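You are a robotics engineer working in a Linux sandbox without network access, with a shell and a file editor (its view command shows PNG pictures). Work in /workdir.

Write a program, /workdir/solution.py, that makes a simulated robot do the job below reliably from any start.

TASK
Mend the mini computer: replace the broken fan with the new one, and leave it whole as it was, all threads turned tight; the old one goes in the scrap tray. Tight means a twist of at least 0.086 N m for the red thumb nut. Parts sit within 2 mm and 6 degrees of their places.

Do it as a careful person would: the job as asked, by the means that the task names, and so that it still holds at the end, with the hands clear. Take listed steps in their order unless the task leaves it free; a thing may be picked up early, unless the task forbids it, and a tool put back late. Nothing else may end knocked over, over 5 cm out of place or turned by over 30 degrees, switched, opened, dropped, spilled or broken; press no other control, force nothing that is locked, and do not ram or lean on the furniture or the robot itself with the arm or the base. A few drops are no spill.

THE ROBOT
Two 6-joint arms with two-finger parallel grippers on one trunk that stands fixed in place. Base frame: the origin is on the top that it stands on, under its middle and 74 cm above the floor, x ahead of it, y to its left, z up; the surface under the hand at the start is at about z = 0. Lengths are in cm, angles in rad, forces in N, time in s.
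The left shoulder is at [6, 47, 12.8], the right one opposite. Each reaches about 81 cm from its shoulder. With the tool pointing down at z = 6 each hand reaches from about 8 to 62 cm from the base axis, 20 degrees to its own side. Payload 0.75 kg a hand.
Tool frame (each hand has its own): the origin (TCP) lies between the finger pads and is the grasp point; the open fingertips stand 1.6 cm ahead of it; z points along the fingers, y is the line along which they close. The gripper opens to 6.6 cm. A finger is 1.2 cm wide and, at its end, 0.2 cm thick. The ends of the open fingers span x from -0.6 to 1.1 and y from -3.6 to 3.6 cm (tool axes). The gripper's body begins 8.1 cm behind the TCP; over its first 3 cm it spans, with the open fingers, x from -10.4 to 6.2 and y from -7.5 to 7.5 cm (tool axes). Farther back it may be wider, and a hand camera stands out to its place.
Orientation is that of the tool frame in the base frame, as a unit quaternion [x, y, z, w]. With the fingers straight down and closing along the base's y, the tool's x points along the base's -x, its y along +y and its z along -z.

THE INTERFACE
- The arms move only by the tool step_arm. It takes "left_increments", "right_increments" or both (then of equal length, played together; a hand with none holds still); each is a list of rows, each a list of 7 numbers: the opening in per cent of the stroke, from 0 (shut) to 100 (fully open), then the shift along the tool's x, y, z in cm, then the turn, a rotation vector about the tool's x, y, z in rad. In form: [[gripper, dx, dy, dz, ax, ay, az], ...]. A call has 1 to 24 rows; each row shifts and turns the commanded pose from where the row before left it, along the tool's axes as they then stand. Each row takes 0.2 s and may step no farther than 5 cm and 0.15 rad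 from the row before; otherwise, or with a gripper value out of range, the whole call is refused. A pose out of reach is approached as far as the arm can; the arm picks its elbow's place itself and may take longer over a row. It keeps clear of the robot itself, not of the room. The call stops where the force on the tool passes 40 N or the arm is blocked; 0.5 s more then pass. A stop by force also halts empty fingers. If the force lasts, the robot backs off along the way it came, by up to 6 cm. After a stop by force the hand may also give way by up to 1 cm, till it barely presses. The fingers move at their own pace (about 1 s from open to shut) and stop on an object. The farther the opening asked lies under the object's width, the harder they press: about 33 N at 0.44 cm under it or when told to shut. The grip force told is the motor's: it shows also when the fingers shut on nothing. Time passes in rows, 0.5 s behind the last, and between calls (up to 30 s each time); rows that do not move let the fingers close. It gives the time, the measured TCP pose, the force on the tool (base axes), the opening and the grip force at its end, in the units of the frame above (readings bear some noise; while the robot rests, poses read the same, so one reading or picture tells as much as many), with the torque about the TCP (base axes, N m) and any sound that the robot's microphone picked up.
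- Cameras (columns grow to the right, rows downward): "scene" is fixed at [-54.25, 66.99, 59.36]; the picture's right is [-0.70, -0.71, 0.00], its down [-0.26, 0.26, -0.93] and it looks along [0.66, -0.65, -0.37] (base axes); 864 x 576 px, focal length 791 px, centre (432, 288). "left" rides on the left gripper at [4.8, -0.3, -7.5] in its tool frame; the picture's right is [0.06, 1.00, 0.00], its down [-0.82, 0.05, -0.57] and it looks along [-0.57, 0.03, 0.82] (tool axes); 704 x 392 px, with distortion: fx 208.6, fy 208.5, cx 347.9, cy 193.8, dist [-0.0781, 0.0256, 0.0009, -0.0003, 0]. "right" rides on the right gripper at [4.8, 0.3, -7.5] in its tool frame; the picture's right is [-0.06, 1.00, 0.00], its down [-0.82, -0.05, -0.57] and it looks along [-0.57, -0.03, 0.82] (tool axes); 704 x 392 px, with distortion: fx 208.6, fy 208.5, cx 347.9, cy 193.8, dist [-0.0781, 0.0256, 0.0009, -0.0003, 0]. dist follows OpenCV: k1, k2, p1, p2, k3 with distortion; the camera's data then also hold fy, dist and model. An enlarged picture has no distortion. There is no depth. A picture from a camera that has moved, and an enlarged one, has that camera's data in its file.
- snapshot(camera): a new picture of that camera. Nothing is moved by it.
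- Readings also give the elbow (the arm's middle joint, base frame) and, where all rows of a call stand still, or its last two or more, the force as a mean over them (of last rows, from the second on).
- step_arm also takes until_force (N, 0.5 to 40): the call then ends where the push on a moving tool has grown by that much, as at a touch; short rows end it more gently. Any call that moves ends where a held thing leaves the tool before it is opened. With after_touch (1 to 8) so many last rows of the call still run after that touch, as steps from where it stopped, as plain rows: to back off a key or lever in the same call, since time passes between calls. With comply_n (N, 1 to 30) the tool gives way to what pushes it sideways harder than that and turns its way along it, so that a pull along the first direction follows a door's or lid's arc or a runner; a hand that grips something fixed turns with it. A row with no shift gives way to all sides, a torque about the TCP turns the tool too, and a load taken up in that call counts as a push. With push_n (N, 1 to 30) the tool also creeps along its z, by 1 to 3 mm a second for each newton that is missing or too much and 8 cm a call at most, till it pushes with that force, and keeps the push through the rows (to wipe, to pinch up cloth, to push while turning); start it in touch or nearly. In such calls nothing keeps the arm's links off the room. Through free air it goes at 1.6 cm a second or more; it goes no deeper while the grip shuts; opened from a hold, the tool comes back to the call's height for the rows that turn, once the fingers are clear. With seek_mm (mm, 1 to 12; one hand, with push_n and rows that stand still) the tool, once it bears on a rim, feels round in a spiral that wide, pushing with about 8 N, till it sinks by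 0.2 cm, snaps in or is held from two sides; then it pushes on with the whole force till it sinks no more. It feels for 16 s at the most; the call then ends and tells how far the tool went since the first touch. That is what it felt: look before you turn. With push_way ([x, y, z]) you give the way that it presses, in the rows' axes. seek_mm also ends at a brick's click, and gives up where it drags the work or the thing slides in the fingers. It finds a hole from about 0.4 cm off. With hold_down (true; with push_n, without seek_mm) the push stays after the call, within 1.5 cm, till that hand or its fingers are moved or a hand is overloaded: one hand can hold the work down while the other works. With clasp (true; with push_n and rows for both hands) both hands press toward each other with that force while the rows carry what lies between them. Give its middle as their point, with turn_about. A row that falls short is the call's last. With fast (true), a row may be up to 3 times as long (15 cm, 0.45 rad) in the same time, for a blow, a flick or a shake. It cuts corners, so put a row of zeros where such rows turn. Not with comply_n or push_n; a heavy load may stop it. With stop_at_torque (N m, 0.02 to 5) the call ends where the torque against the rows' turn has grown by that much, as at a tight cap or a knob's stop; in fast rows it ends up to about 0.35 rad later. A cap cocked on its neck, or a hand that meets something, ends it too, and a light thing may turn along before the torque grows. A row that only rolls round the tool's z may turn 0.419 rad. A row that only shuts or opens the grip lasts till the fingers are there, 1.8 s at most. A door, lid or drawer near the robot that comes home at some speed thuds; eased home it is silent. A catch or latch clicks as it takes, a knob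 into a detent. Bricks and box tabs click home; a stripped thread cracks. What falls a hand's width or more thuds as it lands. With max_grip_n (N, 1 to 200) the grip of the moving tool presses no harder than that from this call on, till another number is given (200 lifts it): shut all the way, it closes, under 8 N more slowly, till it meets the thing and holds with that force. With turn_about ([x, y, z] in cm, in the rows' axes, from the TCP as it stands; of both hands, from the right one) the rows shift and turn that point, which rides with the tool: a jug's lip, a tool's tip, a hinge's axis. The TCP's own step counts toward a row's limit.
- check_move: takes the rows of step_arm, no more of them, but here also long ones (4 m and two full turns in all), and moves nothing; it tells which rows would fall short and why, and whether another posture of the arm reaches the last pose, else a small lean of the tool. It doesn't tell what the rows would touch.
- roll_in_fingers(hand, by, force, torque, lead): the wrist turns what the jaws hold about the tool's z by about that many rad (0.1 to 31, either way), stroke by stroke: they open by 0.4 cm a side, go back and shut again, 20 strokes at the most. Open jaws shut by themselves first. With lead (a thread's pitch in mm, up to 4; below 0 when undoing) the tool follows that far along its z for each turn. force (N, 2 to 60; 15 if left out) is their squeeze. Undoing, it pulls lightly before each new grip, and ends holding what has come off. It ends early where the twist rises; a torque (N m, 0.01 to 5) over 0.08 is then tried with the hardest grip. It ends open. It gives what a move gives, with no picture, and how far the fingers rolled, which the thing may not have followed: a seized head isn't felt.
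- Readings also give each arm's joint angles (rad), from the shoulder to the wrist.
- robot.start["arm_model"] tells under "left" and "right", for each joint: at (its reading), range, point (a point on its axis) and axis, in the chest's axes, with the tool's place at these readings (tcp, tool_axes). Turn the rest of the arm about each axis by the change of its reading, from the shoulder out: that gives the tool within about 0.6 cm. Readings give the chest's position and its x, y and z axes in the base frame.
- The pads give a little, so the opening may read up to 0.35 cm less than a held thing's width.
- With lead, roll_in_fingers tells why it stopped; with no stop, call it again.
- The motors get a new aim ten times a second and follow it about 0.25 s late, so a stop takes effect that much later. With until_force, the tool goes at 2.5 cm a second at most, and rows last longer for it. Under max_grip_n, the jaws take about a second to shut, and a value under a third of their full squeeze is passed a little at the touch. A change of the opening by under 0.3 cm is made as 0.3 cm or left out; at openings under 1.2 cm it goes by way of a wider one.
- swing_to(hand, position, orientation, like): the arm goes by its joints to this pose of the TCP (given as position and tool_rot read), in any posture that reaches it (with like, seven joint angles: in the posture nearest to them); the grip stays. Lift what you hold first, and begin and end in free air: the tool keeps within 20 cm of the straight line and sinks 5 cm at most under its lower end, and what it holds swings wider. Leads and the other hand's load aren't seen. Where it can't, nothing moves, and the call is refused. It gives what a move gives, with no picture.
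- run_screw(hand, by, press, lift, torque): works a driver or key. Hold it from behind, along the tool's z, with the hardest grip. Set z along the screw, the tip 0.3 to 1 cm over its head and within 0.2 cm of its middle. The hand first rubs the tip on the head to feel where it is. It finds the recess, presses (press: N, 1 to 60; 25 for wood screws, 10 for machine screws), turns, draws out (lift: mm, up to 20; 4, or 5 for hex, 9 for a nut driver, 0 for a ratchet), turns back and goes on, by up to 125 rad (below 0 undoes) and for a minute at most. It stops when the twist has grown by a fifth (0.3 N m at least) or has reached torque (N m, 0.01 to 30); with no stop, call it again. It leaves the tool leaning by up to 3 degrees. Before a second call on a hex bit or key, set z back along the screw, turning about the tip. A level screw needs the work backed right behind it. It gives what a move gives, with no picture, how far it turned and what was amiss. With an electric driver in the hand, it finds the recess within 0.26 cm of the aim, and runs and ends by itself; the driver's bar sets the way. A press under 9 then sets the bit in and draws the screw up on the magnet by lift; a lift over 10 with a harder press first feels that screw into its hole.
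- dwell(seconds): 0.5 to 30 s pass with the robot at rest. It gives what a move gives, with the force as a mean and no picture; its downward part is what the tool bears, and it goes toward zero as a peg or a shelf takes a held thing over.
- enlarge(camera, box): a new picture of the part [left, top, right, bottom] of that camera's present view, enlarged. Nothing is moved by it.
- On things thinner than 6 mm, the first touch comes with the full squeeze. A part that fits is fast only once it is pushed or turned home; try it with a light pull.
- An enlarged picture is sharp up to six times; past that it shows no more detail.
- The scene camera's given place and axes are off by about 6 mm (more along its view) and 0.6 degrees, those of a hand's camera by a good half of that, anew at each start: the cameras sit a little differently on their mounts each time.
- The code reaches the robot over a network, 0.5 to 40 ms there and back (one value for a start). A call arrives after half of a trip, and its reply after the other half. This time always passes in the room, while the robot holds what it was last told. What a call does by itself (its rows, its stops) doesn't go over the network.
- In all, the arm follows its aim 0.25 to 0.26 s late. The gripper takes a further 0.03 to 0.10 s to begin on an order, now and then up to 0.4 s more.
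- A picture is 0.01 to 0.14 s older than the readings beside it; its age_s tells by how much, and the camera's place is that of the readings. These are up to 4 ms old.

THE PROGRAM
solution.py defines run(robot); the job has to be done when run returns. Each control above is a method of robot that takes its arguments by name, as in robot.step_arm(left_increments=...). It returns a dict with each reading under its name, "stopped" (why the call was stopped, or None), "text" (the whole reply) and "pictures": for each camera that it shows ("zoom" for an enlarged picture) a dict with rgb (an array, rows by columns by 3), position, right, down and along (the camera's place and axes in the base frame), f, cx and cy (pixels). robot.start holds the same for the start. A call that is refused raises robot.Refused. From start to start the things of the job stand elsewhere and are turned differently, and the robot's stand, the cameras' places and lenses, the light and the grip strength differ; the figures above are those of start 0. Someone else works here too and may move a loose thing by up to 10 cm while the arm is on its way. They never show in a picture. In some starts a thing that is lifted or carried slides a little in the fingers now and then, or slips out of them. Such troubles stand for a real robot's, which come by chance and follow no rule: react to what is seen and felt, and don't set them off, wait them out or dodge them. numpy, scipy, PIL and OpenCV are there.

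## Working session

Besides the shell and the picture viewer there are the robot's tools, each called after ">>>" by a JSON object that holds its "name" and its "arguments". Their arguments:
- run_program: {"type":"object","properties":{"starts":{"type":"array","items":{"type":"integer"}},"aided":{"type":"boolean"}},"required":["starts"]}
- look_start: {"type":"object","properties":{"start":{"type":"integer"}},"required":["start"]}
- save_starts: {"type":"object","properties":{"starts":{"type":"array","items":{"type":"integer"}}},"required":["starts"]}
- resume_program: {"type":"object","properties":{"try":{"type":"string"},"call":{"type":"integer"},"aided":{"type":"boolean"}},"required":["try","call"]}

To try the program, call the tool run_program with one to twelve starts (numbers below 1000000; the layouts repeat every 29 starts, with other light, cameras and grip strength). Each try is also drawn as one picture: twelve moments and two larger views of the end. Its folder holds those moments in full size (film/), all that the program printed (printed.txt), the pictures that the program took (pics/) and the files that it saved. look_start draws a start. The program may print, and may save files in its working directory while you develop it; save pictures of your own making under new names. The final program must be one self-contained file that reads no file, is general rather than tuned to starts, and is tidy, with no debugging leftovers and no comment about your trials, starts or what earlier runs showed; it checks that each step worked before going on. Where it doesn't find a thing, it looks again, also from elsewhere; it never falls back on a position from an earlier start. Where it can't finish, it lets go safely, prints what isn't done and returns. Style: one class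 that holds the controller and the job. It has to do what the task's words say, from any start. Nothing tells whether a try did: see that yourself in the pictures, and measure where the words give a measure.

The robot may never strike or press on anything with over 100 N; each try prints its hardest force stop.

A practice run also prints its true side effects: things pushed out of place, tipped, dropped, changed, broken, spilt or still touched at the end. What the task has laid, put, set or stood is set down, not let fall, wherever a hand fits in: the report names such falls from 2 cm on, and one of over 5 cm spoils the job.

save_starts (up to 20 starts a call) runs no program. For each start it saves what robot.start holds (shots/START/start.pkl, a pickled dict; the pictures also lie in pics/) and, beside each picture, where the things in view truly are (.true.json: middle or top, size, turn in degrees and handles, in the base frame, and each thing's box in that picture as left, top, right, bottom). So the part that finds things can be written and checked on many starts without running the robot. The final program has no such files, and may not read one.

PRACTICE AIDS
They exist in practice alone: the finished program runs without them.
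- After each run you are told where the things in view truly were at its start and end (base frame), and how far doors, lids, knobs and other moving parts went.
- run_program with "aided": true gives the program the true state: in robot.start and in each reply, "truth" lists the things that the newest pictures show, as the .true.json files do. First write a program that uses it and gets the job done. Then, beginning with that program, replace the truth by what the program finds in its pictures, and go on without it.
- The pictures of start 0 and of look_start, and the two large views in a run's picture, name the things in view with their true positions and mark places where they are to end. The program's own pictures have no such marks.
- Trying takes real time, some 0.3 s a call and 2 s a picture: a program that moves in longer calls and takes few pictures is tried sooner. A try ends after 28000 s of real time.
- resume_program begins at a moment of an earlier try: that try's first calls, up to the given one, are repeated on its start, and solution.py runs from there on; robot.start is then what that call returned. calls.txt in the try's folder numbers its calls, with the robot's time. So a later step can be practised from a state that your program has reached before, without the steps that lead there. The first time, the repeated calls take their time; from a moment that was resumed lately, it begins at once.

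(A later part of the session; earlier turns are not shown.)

```bash
cd /workdir; cat dev/see.py
```

```text
    # ------------------------------------------------------------ seeing
    def look(self, eye, points=None):
        """A picture of a hand's or the scene's camera, enlarged around the given points if there are any."""
        if points is None:
            pic = self.robot.snapshot(camera=eye.hand)['pictures'][eye.hand]
            eye.lens = {key: value for key, value in pic.items() if key != 'rgb'}
            eye.size = np.array(np.shape(pic['rgb'])[1::-1])
        if eye is self.scene:
            turn = Rotation.from_matrix(np.transpose([eye.lens[axis] for axis in ('right', 'down', 'along')]))
            camera, fingers = pose(eye.lens['position']) @ eye.turn @ pose(turn=turn.as_rotvec()), []
        else:
            camera, fingers = self.tool(eye) @ eye.mount, [apply(inv(eye.mount), s) for s in finger_solids(self.width(eye))]
        if points is not None:
            u = project(eye.lens, apply(inv(camera), points))
            low, high = np.clip(u.min(0), 0, eye.size - 40), np.clip(u.max(0), 40, eye.size)
            half = eye.size * np.clip(((high - low) / eye.size).max(), 0.19, 0.7) / 2
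            middle = np.clip((low + high) / 2, half, eye.size - half)
            box = [int(v) for v in (*(middle - half), *(middle + half))]
            pic = self.robot.enlarge(camera=eye.hand, box=box)['pictures']['zoom']
        return view_of(pic, camera, fingers)

    def past_load(self, eye, view):
        return hiding(view, [apply(inv(eye.mount) @ eye.hold, eye.held.solid)]) if eye.held else view

    def find_mount(self, arm):
        """Measure from the open fingers where the camera sits on the hand."""
        self.jaws(arm, FULL_OPEN)
        outline, T = finger_outline(self.width(arm)), inv(MOUNTS[arm.hand])
        tips = apply(self.tool(arm), block(1.5, 3.9, 0, 2.2))
        for points, reaches in ((None, (12, 10, 8, 6, 4, 3, 2, 2)), (tips, (6, 4, 3, 2, 2))):
            view = view_of(self.look(arm, points).pic, None)
            T, share = fit(view, outline, T, (0.4, 0.4, 0.4, 0.003, 0.003, 0.006), reaches)
            arm.mount = inv(T)
        print('mount', arm.hand, arm.mount[:3, 3].round(2), np.degrees(turn_of(T @ MOUNTS[arm.hand])).round(2), share)  #D
        keep(view, 'mount', T=T, items=[(outline, T)])  #D
        if share < 0.6:
            raise RuntimeError(f'the {arm.hand} fingers are not to be seen')

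    def gauge(self, arm):
        """Find the errors of an arm's joint readings by looking at the computer from several sides."""
        sightings, arm.doubt = [], 0.08
        for height, side, roll, lean in ((19, 0, 0, 0), (15, 0, 0, 0), (16, 4, -0.8, 0), (16, -4, 0.8, 0),
                                         (12, 0, 1.5, 0), (12, 0, -2.0, 0), (15, 0, 0, 0.6)):
            if lean and arm is self.worker:
                continue
            goal = self.over_computer(arm, height, side, roll, lean)
            self.travel(arm, goal)
            if not sightings:
                self.find_mount(arm)
            view = self.see_computer(arm, 1.2 if sightings else 6.0)
            sightings.append((self.joints(arm), arm.mount @ view.computer))
            misfit = self.fit_offsets(arm, sightings)
            self.pc, arm.doubt = self.tool(arm) @ sightings[-1][1], 0.02
        if misfit > 2.5:
            raise RuntimeError(f'the views of the {arm.hand} camera do not agree')
        arm.doubt, arm.gauged = 0.01, True

    def gauge_scene(self):
        """Correct the scene camera's direction by where it shows the computer."""
        self.withdraw()
        seen = self.scan(self.scene, self.computer(True), self.computer(), yaw_of(self.pc))
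        if seen is not None:
            shown, true = (apply(T, (0, 0, 6)) - self.scene.lens['position'] for T in (seen, self.pc))
            self.scene.turn = pose(turn=np.cross(shown, true) / (shown @ true)) @ self.scene.turn
            print('  scene', np.degrees(turn_of(self.scene.turn)))  #D

    def over_computer(self, arm, height, side=0.0, roll=0.0, lean=0.0):
        """A tool pose that points at the computer's top, leaning at least as far as the arm's reach needs."""
        middle = level(*self.pc[:2, 3], 8, self.bearing(arm, self.pc))
        for tilt in np.arange(lean, 1.0, 0.05):
            goal = (middle @ pose(turn=(0, -tilt, 0))
                    @ level(abs(side) / 2, side, height - 8 + 4 * tilt, roll) @ DOWN)
            if not self.excess(arm, goal).any():
                break
        return goal

    def fit_offsets(self, arm, sightings):
        """Fit the joints' offsets so that all sightings show the computer level and at one place.
        Gives the mean misfit, in units of the sightings' scatter."""
        top = level(0, 0, 7.0)

        def misses(offset):
            seen = [forward(arm, q + offset)[0] @ T @ top for q, T in sightings]
            places = np.array([(*T[:2, 3], wrap(yaw_of(T) - yaw_of(seen[0]))) for T in seen])
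            upright = np.array([(T[2, 3] - top[2, 3], *T[:2, 2]) for T in seen])
            q = sightings[0][0]
            tip = (forward(arm, q + offset)[0] - forward(arm, q)[0])[:3, 3]
            return np.r_[offset / 0.07, tip / 0.7, ((places - places.mean(0)) / (0.04, 0.04, 0.004)).ravel(),
                         (upright / (0.05, 0.005, 0.005)).ravel()]
        result = least_squares(misses, arm.offset, loss='soft_l1')
        arm.offset = result.x
        print('  offsets', np.degrees(arm.offset).round(2), np.abs(result.fun[9:]).mean().round(2))  #D
        return np.abs(result.fun[9:]).mean()

    def seat(self, thing):
        """Where a thing belongs in the computer's frame."""
        stack = [self.old_fan, self.filter, self.guard]
        count = {id(self.filter): 1, id(self.guard): 2}.get(id(thing), 0 if thing.stud is None else 3)
        seat = level(0, 0, SINK_TOP + sum(plate.height for plate in stack[:count]))
        return seat if thing.stud is None else seat @ pose(thing.stud)

    def studs_above(self, height):
        return [drum(x, y, 0.22, min(height, STUD_TOP), STUD_TOP) for x, y, _ in STUDS]

    def computer(self, case_only=False):
        """The model of the computer with all that is on it now."""
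        fitted = [thing for thing in self.things if thing.place is not None]
        plates = [thing for thing in fitted if thing.stud is None]
        top = max([SINK_TOP] + [thing.place[2, 3] + thing.height for thing in plates])
        tall = self.studs_above(top) + [apply(thing.place, thing.solid) for thing in fitted if thing.stud is not None]
        case = (CASE, tall + [block(2.85, 2.85, CASE_TOP, top)])
        model = SimpleNamespace(height=CASE_TOP, parts=[case], cell=0.1, hue=None, period=np.pi, solid=CASE_SOLID)
        if plates and not case_only:
            model.height, model.cell = top, plates[-1].cell
            model.parts.insert(0, (moved(plates[-1].place, plates[-1].parts[0][0]), tall))
        return model

    def scan(self, eye, outer, model, last, heights=(0.0,)):
        """Search a camera's whole picture for the outer model, then check likely places against the
        full one in enlarged pictures.  Gives the pose whose yaw is nearest to the last, or None."""
        view = self.past_load(eye, self.look(eye))
        keep(view, 'scan')  #D
        cell = 2.2 * outer.cell
        yaws = np.arange(0, outer.period + 0.01, 1.5 * cell / outer.solid[:, 0].max())
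        known = [thing.pose for thing in self.things if thing.pose is not None and thing is not model]
        for height in heights:
            guesses = [guess for guess in matches(view, outer, level(18, 0, height), 42, yaws, cell, 8, 2.5)
                       if all(np.linalg.norm((guess - T)[:2, 3]) > 3 for T in known)
                       and (not height or room(guess[:3, 3], [(self.pc, CASE_SOLID)]) < 0.5)]
            for guess in guesses[:3]:
                close = self.past_load(eye, self.look(eye, apply(guess, outer.solid * 1.4)))
                T, share = locate(close, model, guess, 1.0, 0.13 * bool(outer.period), eye.doubt)
                keep(close, 'scan', T=T, items=[(p, T) for p, _ in model.parts] if T is not None else [])  #D
                print('  scan', eye.hand, len(VIEWS) - 1, getattr(model, 'name', 'pc'), guess[:3, 3], round(share, 2))  #D
                if share > 0.65:
                    found = close.camera @ T
                    turn = wrap(yaw_of(found) - last, outer.period) if outer.period else 0.0
                    return level(*found[:2, 3], height, last + turn)
        return None

    def search(self, arm, last, *wanted):
        """Look from one place after another: around the last known pose, then all over the table."""
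        places = []
        if last is not None:
            over = level(*last[:2, 3], 21, self.bearing(arm, last))
            places = [(arm, over @ level(ahead, side, 0) @ DOWN) for ahead, side in ((3, 0), (-6, 4), (10, -4))]
        places.append((self.scene, None))
        places += [(eye, level(x, 0.35 * eye.shoulder[1], 30) @ DOWN) for x in (24, 10, 37) for eye in self.arms]
        for eye, goal in places:
            if goal is None:
                self.withdraw()
            else:
                self.travel(eye, goal)
            found = self.scan(eye, *wanted)
            if found is not None:
                return found
        return None

    def find_computer(self, arm):
        last = -1.73 if self.pc is None else yaw_of(self.pc)
        found = self.search(arm, self.pc, self.computer(True), self.computer(), last)
        if found is None:
            raise RuntimeError('the computer is not to be seen')
        self.pc, self.lost = found, False
        self.worker = min(self.arms, key=lambda arm: max(self.distance(arm, found @ pose(stud)) for stud in STUDS))
        self.helper = next(arm for arm in self.arms if arm is not self.worker)

    def find(self, arm, thing):
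        """Search for a loose thing, which may have been moved or have fallen on the table or the case."""
        last = 0.0 if thing.pose is None else yaw_of(thing.pose)
        found = self.search(arm, thing.pose, thing, thing, last, (0.0,) if thing.pose is None else (0.0, CASE_TOP))
        if found is None:
            raise RuntimeError(f'the {thing.name} is not to be seen')
        thing.pose, thing.astray = found, False

    def see_computer(self, arm, reach=0.8, case_only=False):
        """Measure where the computer is, which should be within reach of where it was."""
        view = self.look(arm, apply(self.pc, np.vstack([block(3 + reach, 3 + reach, 6, 9), block(5, 5, 4, 4)])))
        model, bare = self.computer(case_only), self.past_load(arm, view)
        spread = (0.3, 0.3, 0.3, max(arm.doubt, 0.02 * case_only), max(arm.doubt, 0.02 * case_only), 0.05)
        T, share = track(bare, model, inv(view.camera) @ self.pc, spread, (10, 8, 5, 3, 2, 2))
        if share < 0.8:
            print('  tracking', share)  #D
            T, share = max((T, share), locate(bare, model, flat(self.pc), reach, 0.13, arm.doubt), key=lambda f: f[1])
        keep(bare, 'pc', T=T, items=[(p, T) for p, _ in model.parts])  #D
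        if share < 0.6:
            self.lost = True
            raise RuntimeError('the computer is not where it was')
        self.pc, view.computer = view.camera @ T, T
        print(' pc', len(VIEWS) - 1, round(share, 2), apply(self.pc, (0, 0, 7.8)), np.degrees([yaw_of(self.pc), tilt_of(self.pc)]))  #D
        return view

    def see_plate(self, arm, thing, reach=0.8):
        """Measure how the top plate sits on the studs; it may have sunk or tipped since it was last seen."""
        view = self.see_computer(arm, reach, True)
        across = np.array([1, -1, 0]) / np.sqrt(2)
        guesses = [thing.place] + [
            level(0, 0, height, yaw_of(thing.place)) @ pose(turn=tip * across) for tip in (0, 0.1, -0.1, 0.2, -0.2)
            for height in np.arange(self.seat(thing)[2, 3], STUD_TOP + 0.5, 0.3)]
        best = (None, 0.0)
        for guess in guesses:
            studs = [apply(view.computer, s) for s in self.studs_above(guess[2, 3] + thing.height)]
            best = max(best, track(hiding(view, studs), thing, view.computer @ guess, (0.2, 0.2, 0.2, 0.05, 0.05, 0.05),
                                   (8, 5, 3, 2, 2)), key=lambda found: found[1])
            if best[1] > 0.85:
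                break
        keep(view, 'plate', T=best[0], items=[(thing.parts[0][0], best[0])] if best[1] else [])  #D
        if best[1] < 0.65:
            thing.pose, thing.place, thing.astray = flat(self.pc @ thing.place), None, True
            raise RuntimeError(f'the {thing.name} is not on the studs')
        thing.place = inv(view.computer) @ best[0]
        print(' plate', len(VIEWS) - 1, round(best[1], 2), (twist(inv(self.seat(thing)) @ thing.place) * MM).round(1))  #D

    def see_nut(self, arm, nut):
        """Measure how far a nut on its stud stands above its seat."""
        view, seat = self.see_computer(arm), self.seat(nut)
        best = (None, 0.0)
        for height in (nut.place[2, 3], *(seat[2, 3] + np.arange(0, 0.7, 0.2))):
            guess = view.computer @ level(*seat[:2, 3], height)
            best = max(best, fit(view, NUT, guess, (0.02, 0.02, 0.3, 0.002, 0.002, 0.002), (6, 4, 3, 2)), key=lambda f: f[1])
            if best[1] > 0.75:
                break
        print('  nut', round((inv(view.computer @ seat) @ best[0])[2, 3], 3) if best[1] else None, round(best[1], 2))  #D
        if best[1] < 0.5:
            raise RuntimeError('a thumb nut is not to be seen on its stud')
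        nut.place = level(*seat[:2, 3], (inv(view.computer) @ best[0])[2, 3])
        return nut.place[2, 3] - seat[2, 3]

    def see_load(self, arm, view=None):
        """Measure how the held thing lies in the fingers, where it may have slid."""
        thing, best = arm.held, (None, 0.0)
        if not self.holds(arm, thing):
            raise RuntimeError(f'the {thing.name} has slipped from the fingers')
        view = view or self.look(arm, apply(self.tool(arm) @ arm.hold, block(3.2, 3.2, 0, 1.5)))
        if thing.place is not None:
            view = hiding(view, [apply(view.computer, s) for s in self.studs_above(thing.place[2, 3] + thing.height)])
        middle = pose((0.37, 0, TIP - thing.bite / 2))
        for turn, x, z in product((0, 0.1, -0.1, 0.25, -0.25), (0, 0.3, -0.3, 0.6, -0.6), (0, 0.3)):
            guess = inv(arm.mount) @ middle @ pose((x, 0, z), (0, turn, 0)) @ inv(middle) @ arm.hold
            best = max(best, track(view, thing, guess, (0.2, 0.2, 0.2, 0.06, 0.06, 0.02), (8, 6, 4, 3, 2, 2)), key=lambda f: f[1])
            if best[1] > 0.8:
                break
        keep(view, 'load', T=best[0], items=[(thing.parts[0][0], best[0])] if best[1] else [])  #D
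        if best[1] < 0.6:
            raise RuntimeError(f'the {thing.name} is not to be seen in the fingers')
        print(' load', len(VIEWS) - 1, round(best[1], 2), (twist(inv(arm.hold) @ arm.mount @ best[0]) * MM).round(1))  #D
        arm.hold = arm.mount @ best[0]

    def see_loose(self, arm, thing, reach):
        """Measure where a loose thing lies, which should be within reach of where it was."""
        half = max(thing.solid[:, :2].max() + reach + 0.5, 3.5)
        view = self.past_load(arm, self.look(arm, apply(thing.pose, block(half, half, 0, thing.height))))
        T, share = locate(view, thing, thing.pose, reach, 0.13 * bool(thing.period), 0.01)
        keep(view, 'loose', T=T, items=[(thing.parts[0][0], T)] if T is not None else [])  #D
        print(' loose', len(VIEWS) - 1, round(share, 2), (twist(inv(thing.pose) @ view.camera @ T) * MM).round(1) if share else '')  #D
        if share < 0.6:
            thing.astray = True
            raise RuntimeError(f'the {thing.name} is not where it was')
        thing.pose = view.camera @ T
```

```bash
cd /workdir; cat dev/job.py
```

```text
    # ------------------------------------------------------------ loose things
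    def holds(self, arm, thing):
        return abs(self.width(arm) - thing.width + 0.1) < 0.35

    def close_on(self, arm, thing, where, force):
        """Shut the fingers on a thing that is at that pose."""
        hold = inv(self.tool(arm)) @ where
        self.jaws(arm, 0, max_grip_n=force)
        print('  shut', self.width(arm), self.now[arm.hand + '_finger_force'], (hold[:3, 3] * 10).round(1))  #D
        if not self.holds(arm, thing):
            raise RuntimeError(f'the fingers missed the {thing.name}')
        hold[1, 3] = 0
        arm.held, arm.hold, thing.pose = thing, hold, None

    def let_go(self, arm):
        arm.held = None
        self.jaws(arm, min(self.width(arm) + 1.3, FULL_OPEN))

    def best_grip(self, arm, thing):
        """The tool's pose in the frame of a loose thing; a plate's must suit the computer as well."""
        if thing.stud is not None:
            return max((grip_on(thing, yaw) for yaw in TWELFTHS), key=lambda grip: self.ease(arm, thing.pose @ grip, thing))
        if arm is not self.worker or thing is self.old_fan:
            return max((grip_on(thing, yaw) for yaw in QUARTERS), key=lambda grip: self.ease(arm, thing.pose @ grip, thing))

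        def merit(choice):
            frame, grip = choice
            camera_side = grip[:3, 0] @ self.binding > 0
            return self.ease(arm, frame @ grip, thing) + self.ease(arm, self.pc @ self.seat(thing) @ grip) + camera_side
        frames = [thing.pose @ level(0, 0, 0, turn) for turn in (QUARTERS if thing is self.new_fan else [0])]
        thing.pose, grip = max(product(frames, [grip_on(thing, yaw, self.binding) for yaw in QUARTERS]), key=merit)
        return grip

    def pick_up(self, arm, thing):
        self.jaws(arm, min(thing.width + 1.6, FULL_OPEN))
        self.travel(arm, level(0, 0, CLEAR - 2) @ thing.pose @ self.best_grip(arm, thing))
        self.see_loose(arm, thing, 3.0)
        thing.pose = flat(thing.pose, thing.pose[2, 3])
        grip = self.best_grip(arm, thing)
        self.travel(arm, level(0, 0, 3.5) @ thing.pose @ grip)
        self.see_loose(arm, thing, 1.0)
        self.settle(arm, level(0, 0, 1.5) @ thing.pose @ grip, 0.3, 0.3)
        self.see_loose(arm, thing, 0.5)
        self.settle(arm, thing.pose @ grip, 0.12, 0.1, 16)
        self.close_on(arm, thing, thing.pose, thing.squeeze)
        self.rise(arm, self.aimed(arm)[2, 3] + 2.5)
        self.see_load(arm)

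    def set_down(self, arm, spot, yaws=TWELFTHS, but=None):
        """Stand the held thing on a spot, with the easiest of those yaws of the hand."""
        thing, turn = arm.held, yaw_of(inv(arm.hold) @ DOWN)
        spot = max((spot @ level(0, 0, 0, yaw - turn) for yaw in yaws), key=lambda T: self.ease(arm, T @ inv(arm.hold), but))
        self.travel(arm, level(0, 0, 3.5) @ spot @ inv(arm.hold))
        with suppress(RuntimeError):
            self.see_load(arm)
        goal = spot @ inv(arm.hold)
        self.move(arm, level(0, 0, 1.5) @ goal, 0.7)
        self.settle(arm, level(0, 0, 1.2) @ goal, 0.3, 0.3)
        self.move(arm, level(0, 0, -0.5) @ goal, 0.15)
        print('  down', (twist(inv(spot) @ self.tool(arm) @ arm.hold) * MM).round(1), self.lift(arm))  #D
        if (self.tool(arm) - goal)[2, 3] > 0.6 or not self.holds(arm, thing):
            self.fixtures.append((spot, block(3, 3, 0, 2)))
            raise RuntimeError(f'the {thing.name} did not get down to its spot')
        thing.pose = spot
        self.let_go(arm)
        self.rise(arm, spot[2, 3] + 6)

    def arm_for(self, spot, rather):
        """That arm if it reaches the spot, else the nearer one."""
        return min(self.arms, key=lambda arm: max(self.distance(arm, spot), 56.5) - 0.5 * (arm is rather))

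    def fetch(self, arm, thing):
        """Get a loose thing into that hand, by way of the other one if that has it or alone reaches it."""
        other = self.other(arm)
        if thing.pose is not None and self.arm_for(thing.pose, arm) is other:
            self.pick_up(other, thing)
        if other.held is thing:
            self.set_down(other, self.free_spot(shared=True))
        if arm.held is not thing:
            self.pick_up(arm, thing)

    # ------------------------------------------------------------ holding the computer down
    def plan_hold(self, plate):
        """Choose the worker's grip on a plate together with the point and bearing at which the helper
        presses on the case: clear of everything, and so that a pull on the plate cannot tip the case."""
        spots = np.array([(x, y, CASE_TOP) for x in np.arange(-4.8, 4.9, 0.6) for y in np.arange(-4.8, 4.9, 0.6)
                          if max(abs(x), abs(y)) > 3.5])
        edge = CASE_SOLID.max(0)[:2]
        pull = np.min([((CASE_WEIGHT + HOLD_FORCE) * edge - s * HOLD_FORCE * spots[:, :2]) / (edge - s * self.binding[:2])
                       for s in (1, -1)], (0, 2))
        spots, pull = apply(self.pc, spots[pull > 20]), pull[pull > 20]
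        hand, far = hand_points(0)[::2], apply(self.pc, CASE_SOLID)[:, 0].max()
        grips = [grip_on(plate, yaw, self.binding) for yaw in QUARTERS]
        tools = [self.pc @ plate.place @ grip for grip in grips]
        swept = [np.vstack([solid, solid - (0, 0, 8)]) for solid in hand_solids(5.5)[1::2] + hand_solids(5.5)[-4:]]
        best = (-np.inf,)
        for spin in np.arange(-0.8, 0.81, 0.2):
            bearing = self.bearing(self.helper, self.pc) + spin
            path = np.vstack([apply(pressing((0, 0, 0), bearing, back), hand) for back in (0, 0.4, 1)])
            points = spots[:, None] + path
            low = np.maximum(points[..., 2] - CASE_TOP, 0) + 9 * (np.linalg.norm(path, axis=1) < 5)
            fixed = np.min([room(points, [(self.pc, STACK_SOLID)]), room(points, self.fixtures) - 4,
                            np.maximum(room(points, [(self.pc, CASE_SOLID)]), low),
                            far + 2 + 0.5 * points[..., 2] - points[..., 0]], (0, 2))
            for grip, tool in zip(grips, tools):
                gap = np.minimum(fixed, room(points, [(tool, solid) for solid in swept]).min(1))
                merit = (10 * np.minimum(gap, 0.8) + np.minimum(gap, 1.5) + 0.5 * np.minimum(pull, 28) + 0.05 * pull
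                         - abs(spin) + self.ease(self.worker, tool))
                k = merit.argmax()
                if merit[k] > best[0]:
                    best = (merit[k], grip, spots[k], bearing)
                    note = (apply(inv(self.pc), spots[k]).round(1), round(spin, 1), gap[k].round(2), pull[k].round(1), round(yaw_of(grip @ DOWN), 2), round(self.roll_for(self.worker, tool), 2))  #D
        print('  plan', *note)  #D
        return best[1:]

    def hold_down(self, point, bearing):
        """Press on the case with the helper's shut fingers, the wrist bent back to keep the hand low."""
        arm, outset = self.helper, pressing(point, bearing, 1)
        wrist = pose(apply(outset, WRIST))
        self.jaws(arm, 0, max_grip_n=8)
        self.cross(arm, level(*wrist[:2, 3], 19, self.bearing(arm, wrist)) @ DOWN)
        arm.parked, self.way_back = False, [arm.aim]
        self.swing(arm, self.aim_for(arm, outset, np.r_[arm.aim[:3], 0, -0.8, 0]))
        for back in (0.6, 0.2):
            self.way_back.append(arm.aim)
            self.move(arm, pressing(point, bearing, back), 1.0)
        self.settle(arm, pressing(point, bearing, 0.15), 0.25, 0.3)
        self.way_back.append(arm.aim)
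        goal, force = level(0, 0, -0.4) @ pressing(point, bearing, 0), 0.0
        self.move(arm, goal, 0.3)
        for _ in range(14):
            goal[:2, 3] -= 0.7 * (apply(self.tool(arm), (TIP_NEAR, 0, TIP)) - point)[:2]
            force += np.clip(HOLD_FORCE - self.lift(arm), 2, 5)
            q = self.aim_for(arm, goal)
            self.glide(arm, q - force * give(arm, q, point)[0], 3)
            print('  press', (apply(self.tool(arm), (TIP_NEAR, 0, TIP)) - point).round(2), self.now[arm.hand + '_ft_force'], self.lift(arm))  #D
            if self.lift(arm) > HOLD_FORCE - 1.5 or np.linalg.norm(self.now[arm.hand + '_ft_force']) > HOLD_FORCE + 1.5:
                return
        raise RuntimeError('the computer is not held down')

    def let_up(self):
        while len(self.way_back) > 1:
            self.glide(self.helper, self.way_back.pop(), 10)
        if self.way_back:
            self.swing(self.helper, self.way_back[0])
            self.way_back = []

    # ------------------------------------------------------------ on the studs
    def on_studs(self, thing, height):
        """A thing's place at that height.  A plate is kept a little lower at the stud on which it binds,
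        so that it binds there alone."""
        if thing.stud is not None:
            return level(*thing.stud[:2], height)
        tip = 0.028 * np.clip((height - self.seat(thing)[2, 3]) / 0.8, 0, 1)
        pivot = self.binding + (0, 0, thing.height / 2)
        return pose(pivot + (0, 0, height), tip * np.cross(UP, self.binding) / np.hypot(2, 2)) @ pose(-pivot)

    def see_both(self, case_only=True):
        """Where the thing in the worker's hand is in the computer's frame, from one picture of both."""
        arm = self.worker
        view = self.see_computer(arm, case_only=case_only)
        self.see_load(arm, view)
        return inv(arm.mount @ view.computer) @ arm.hold

    def take_plate(self, plate, grip):
        """Grip the top plate on the studs."""
        arm = self.worker
        self.jaws(arm, FULL_OPEN)
        self.travel(arm, level(0, 0, STUD_TOP + 1 - plate.place[2, 3]) @ self.pc @ plate.place @ grip)
        self.see_plate(arm, plate, 1.5)
        self.move(arm, level(0, 0, 0.8) @ self.pc @ plate.place @ grip, 0.5)
        self.settle(arm, level(0, 0, 0.5) @ self.pc @ plate.place @ grip, 0.2, 0.2)
        self.see_plate(arm, plate)
        self.settle(arm, self.pc @ plate.place @ grip, 0.1, 0.07, 16)
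        self.close_on(arm, plate, self.pc @ plate.place, plate.squeeze)

    def slide(self, plate, end, most):
        """Work the held plate along the studs to a height, step by step, steering it by sight.
        Tells whether it got there with that force at most and without lifting the case."""
        arm, plate.place = self.worker, self.see_both()
        rest, hold = self.pc, arm.hold
        way, fix, pull = np.sign(end - self.seat(plate)[2, 3] - 0.1), np.zeros(6), 0.0
        for _ in range(40):
            height = apply(plate.place, self.binding)[2]
            if way * (end - height) < 0.04:
                return True
            if way * pull > most or tilt_of(inv(rest) @ self.pc) > 0.025 or (self.pc - rest)[2, 3] > 0.3:
                return False
            height = max(height + 0.4 * way, self.seat(plate)[2, 3] - 0.15)
            goal = self.pc @ self.on_studs(plate, height) @ inv(arm.hold)
            q = self.aim_for(arm, nudge(goal, fix))
            turns, soft = give(arm, q, apply(self.pc, self.binding + (0, 0, height)))
            self.shake(arm, q + turns * pull, 0.5, 8)
            miss = twist(inv(goal) @ self.tool(arm))
            fix -= miss * (0.5, 0.5, 0, 0.5, 0.5, 0.5)
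            pull += miss[2] / soft
            plate.place = self.see_both()
            print('  slide', round(pull, 1), 'lift', self.lift(arm), 'studs', apply(plate.place, STUDS)[:, 2].round(2), (twist(plate.place) * MM).round(1), 'miss', (miss * MM).round(1), 'pivot', (twist(inv(hold) @ arm.hold) * MM).round(1), 'case', (twist(inv(rest) @ self.pc) * MM).round(1))  #D
            if tilt_of(inv(hold) @ arm.hold) > 0.07:
                self.binding = STUDS[(way * apply(inv(hold) @ arm.hold, STUDS)[:, 2]).argmin()]
                raise RuntimeError(f'the {plate.name} has cocked')
        return False

    def lift_off(self, plate):
        """Draw the top plate off the studs; where it sits tight, the helper holds the computer down."""
        grip, *press = self.plan_hold(plate)
        self.take_plate(plate, grip)
        if plate is self.old_fan or not self.slide(plate, STUD_TOP + 0.3, 7):
            self.relax(self.worker)
            self.hold_down(*press)
            if not self.slide(plate, STUD_TOP + 0.3, 38):
                raise RuntimeError(f'the {plate.name} does not come off')
        plate.place = None
        self.rise(self.worker, CLEAR)
        self.let_up()

    def put_on(self, thing):
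        """Bring the held thing over the studs and let their tips into it."""
        arm = self.worker
        if thing.stud is not None:
            arm.hold = arm.hold @ level(0, 0, 0, yaw_of(self.pc @ inv(arm.hold) @ DOWN) - self.bearing(arm, self.pc))
        holes = STUDS if thing.stud is None else np.zeros((1, 3))

        def tool_at(height):
            return self.pc @ self.on_studs(thing, height) @ inv(arm.hold)
        self.travel(arm, tool_at(STUD_TOP + 3) @ pose((-3.5, 0, 0)))
        self.see_computer(arm, 1.5)
        for _ in range(5):
            self.move(arm, self.drawn_in(arm, tool_at(STUD_TOP + 1.2)), 0.7)
            self.settle(arm, tool_at(STUD_TOP + 0.7), 0.15, 0.25)
            self.see_both(False)
            q = self.aim_for(arm, tool_at(STUD_TOP)) - arm.lag + arm.offset
            q[1] += 0.45 / forward(arm, q)[1][2, 1]
            self.settle(arm, forward(arm, q)[0], 0.06, 0.2, 20)
            self.dip(arm, 1.3)
            self.shake(arm, self.lowered(arm, -0.3), 0.5, 8)
            place = self.see_both(False)
            off = apply(place, holes) - apply(self.on_studs(thing, STUD_TOP), holes)
            print('  dipped', (off * 10).round(1).tolist(), self.lift(arm))  #D
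            if off[:, 2].min() < -0.12 and np.hypot(off[:, 0], off[:, 1]).max() < 0.15:
                thing.place = place
                return
        raise RuntimeError(f'the {thing.name} does not go onto the studs')

    # ------------------------------------------------------------ the nuts
    def over_nut(self, nut, roll, above=0.0):
        """The tool's pose in line with a nut on its stud, the wrist rolled to that angle."""
        goal = self.pc @ level(0, 0, above) @ flat(nut.place, nut.place[2, 3]) @ grip_on(nut, 0)
        return goal @ pose(turn=(0, 0, self.aim_for(self.worker, goal)[5] - roll))

    def approach_nut(self, nut):
        arm = self.worker
        self.jaws(arm, nut.width + 1.3)
        self.travel(arm, self.over_nut(nut, 0, 2.5))
        self.see_computer(arm, 1.5)
        self.settle(arm, self.over_nut(nut, 0, 1.4), 0.25, 0.3)

    def take_nut(self, nut, roll, force):
        """Grip a nut on its stud with the wrist rolled to that angle.  Gives its height over its seat."""
        arm = self.worker
        self.roll(arm, roll)
        rise = self.see_nut(arm, nut)
        goal = self.over_nut(nut, roll)
        miss = twist(inv(goal) @ self.tool(arm))
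        if np.hypot(*miss[:2]) > 0.09 or abs(miss[2]) > 0.18:
            self.settle(arm, goal, 0.1, 0.18)
        self.close_on(arm, nut, self.pc @ nut.place, force)
        return rise

    def unscrew(self, nut):
        arm = self.worker
        self.approach_nut(nut)
        for stroke in range(14):
            rise = self.take_nut(nut, -ROLL, nut.squeeze if stroke else HARDEST)
            self.roll(arm, ROLL)
            if rise > THREAD - 0.09:
                before = self.tool(arm)[2, 3]
                self.dip(arm, -1.6)
                print('  pull', round(self.tool(arm)[2, 3] - before, 2), self.lift(arm))  #D
                if self.tool(arm)[2, 3] > before + 0.6:
                    nut.place = None
                    self.rise(arm, CLEAR)
                    self.see_load(arm)
                    return
                self.dip(arm, 1.6)
            self.let_go(arm)
        raise RuntimeError('a thumb nut does not come off')

    def screw_on(self, nut):
        arm = self.worker
        if nut.place is None:
            self.fetch(arm, nut)
            self.put_on(nut)
            self.relax(arm)
            self.let_go(arm)
        self.approach_nut(nut)
        for _ in range(12):
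            if self.take_nut(nut, ROLL, nut.squeeze) < 0.11:
                self.let_go(arm)
                return self.tighten(nut)
            self.dip(arm, 0.4)
            self.roll(arm, -ROLL)
            self.dip(arm, -0.4)
            self.let_go(arm)
        raise RuntimeError('a thumb nut does not go down its thread')

    def turn_on(self, angle):
        """Roll the worker's wrist the tightening way.  Gives the torque against it, friction included."""
        arm = self.worker
        self.play(arm, [arm.aim - angle * np.eye(6)[5]] * 2)
        return -forward(arm, self.joints(arm))[0][:3, 2] @ self.now[arm.hand + '_wrist_torque']

    def tighten(self, nut):
        """Turn a nut that is near its seat in small steps till its twist is well over what is asked."""
        arm = self.worker
        friction = [self.turn_on(0.12) for _ in range(10)][1:]
        print('  friction', np.round(friction, 2), np.mean(friction).round(3))  #D
        for _ in range(4):
            self.take_nut(nut, ROLL, HARDEST)
            twists, tight = [0.0], False
            while arm.aim[5] > 0.25 - ROLL and not tight:
                twists.append(self.turn_on(0.08 if twists[-1] > 0.05 else 0.25) - np.mean(friction))
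                tight = np.mean(twists[-2:]) > 1.9 * TIGHT or min(twists[-7:]) > 1.2 * TIGHT
            print('  twists', np.round(twists, 2), self.width(arm))  #D
            self.let_go(arm)
            if tight:
                if self.see_nut(arm, nut) > 0.08:
                    raise RuntimeError('a thumb nut has jammed above its seat')
                print(f'Thumb nut tightened to about {np.mean(twists[-2:]):.2f} N m.')
                return
        raise RuntimeError('a thumb nut does not get tight')

    # ------------------------------------------------------------ the steps
    def survey(self):
        if self.pc is None:
            self.find_computer(self.worker)
        for arm in (self.helper, self.worker):
            if not arm.gauged:
                self.gauge(arm)
        self.gauge_scene()
        for thing in (self.tray, self.new_fan):
            if thing.pose is None:
                self.find(self.helper, thing)

    def take_off(self, thing):
        """Take the top thing off the studs and, unless it is scrap, stand it on the table."""
        if thing.place is not None:
            (self.lift_off if thing.stud is None else self.unscrew)(thing)
        if self.worker.held is thing and thing is not self.old_fan:
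            self.set_down(self.worker, self.free_spot(shared=False))

    def scrap(self, fan):
        def inside():
            return fan.pose is not None and (np.abs(apply(inv(self.tray.pose), fan.pose[:3, 3]) - (0, 0, TRAY_FLOOR))
                                             < (2.7, 3.7, 0.5)).all()
        if inside():
            return
        arm = self.arm_for(self.tray.pose, self.worker)
        self.fetch(arm, fan)
        middle = flat(self.tray.pose)
        self.travel(arm, level(*middle[:2, 3], 22, self.bearing(arm, middle)) @ level(3.5, 0, 0) @ DOWN)
        self.see_loose(arm, self.tray, 3.0)
        self.set_down(arm, flat(self.tray.pose, TRAY_FLOOR), (0, np.pi), self.tray)
        self.rise(arm, 20)
        self.see_loose(arm, fan, 1.0)
        self.see_loose(arm, self.tray, 1.0)
        if not inside():
            raise RuntimeError(f'the {fan.name} is not in the tray')

    def fit_plate(self, plate):
        arm, seat = self.worker, self.seat(plate)
        if plate.place is None:
            self.fetch(arm, plate)
            self.put_on(plate)
        else:
            grips = [grip_on(plate, yaw, self.binding) for yaw in QUARTERS]
            self.take_plate(plate, max(grips, key=lambda grip: self.ease(arm, self.pc @ plate.place @ grip)))
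        self.slide(plate, seat[2, 3], 36)
        self.relax(arm)
        self.let_go(arm)
        self.rise(arm, 11)
        self.see_plate(arm, plate)
        if np.abs(apply(plate.place, STUDS) - apply(seat, STUDS)).max() > 0.13:
            raise RuntimeError(f'the {plate.name} is not home')

    def withdraw(self):
        for arm in self.arms:
            self.park(arm)

    def regain(self):
        """After a step went wrong: free the hands, and look for what has been moved or dropped."""
        for arm in (self.worker, self.helper):
            if arm is self.helper:
                self.let_up()
            if arm.parked:
                continue
            thing = arm.held
            self.relax(arm)
            if thing is None or thing.place is not None:
                self.let_go(arm)
            elif not self.holds(arm, thing):
                thing.pose, thing.astray = flat(self.tool(arm) @ arm.hold), True
                self.let_go(arm)
            self.rise(arm, CLEAR)
        if self.lost:
            self.find_computer(self.worker)
        for thing in self.things:
            if thing.astray:
                self.find(self.arm_for(thing.pose, self.worker), thing)
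        for arm in self.arms:
            if arm.held is not None:
                self.set_down(arm, self.free_spot(shared=arm is self.helper or arm.held is self.old_fan))

    def attempt(self, step, things):
        """Do a step, trying again from wherever a failed try has left things.  Tells whether it is done."""
        for tries in range(8):
            try:
                if tries:
                    self.regain()
                step(*things)
                return True
            except (RuntimeError, self.robot.Refused) as trouble:
                print('Trouble:', trouble)
                fail(self, trouble)  #D
        return False

    def mend(self):
        first, second = self.nuts
        steps = [('find the things', self.survey),
                 ('undo the first nut', self.take_off, first), ('undo the second nut', self.take_off, second),
                 ('take off the guard', self.take_off, self.guard), ('take off the filter', self.take_off, self.filter),
                 ('take off the broken fan', self.take_off, self.old_fan), ('scrap the broken fan', self.scrap, self.old_fan),
                 ('fit the new fan', self.fit_plate, self.new_fan), ('fit the filter', self.fit_plate, self.filter),
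                 ('fit the guard', self.fit_plate, self.guard),
                 ('screw on the first nut', self.screw_on, first), ('screw on the second nut', self.screw_on, second),
                 ('withdraw the hands', self.withdraw)]
        for done, (_, step, *things) in enumerate(steps):
            if not begin(self, done, steps[done][0]): continue  #D
            if not self.attempt(step, things):
                self.lost = False
                for thing in self.things:
                    thing.astray = False
                for last in (self.regain, self.withdraw):
                    with suppress(RuntimeError, self.robot.Refused):
                        last()
                print('Not done:', '; '.join(name for name, *_ in steps[done:]))
                return
        print('The computer is mended.')


def run(robot):
    Mender(robot).mend()
```

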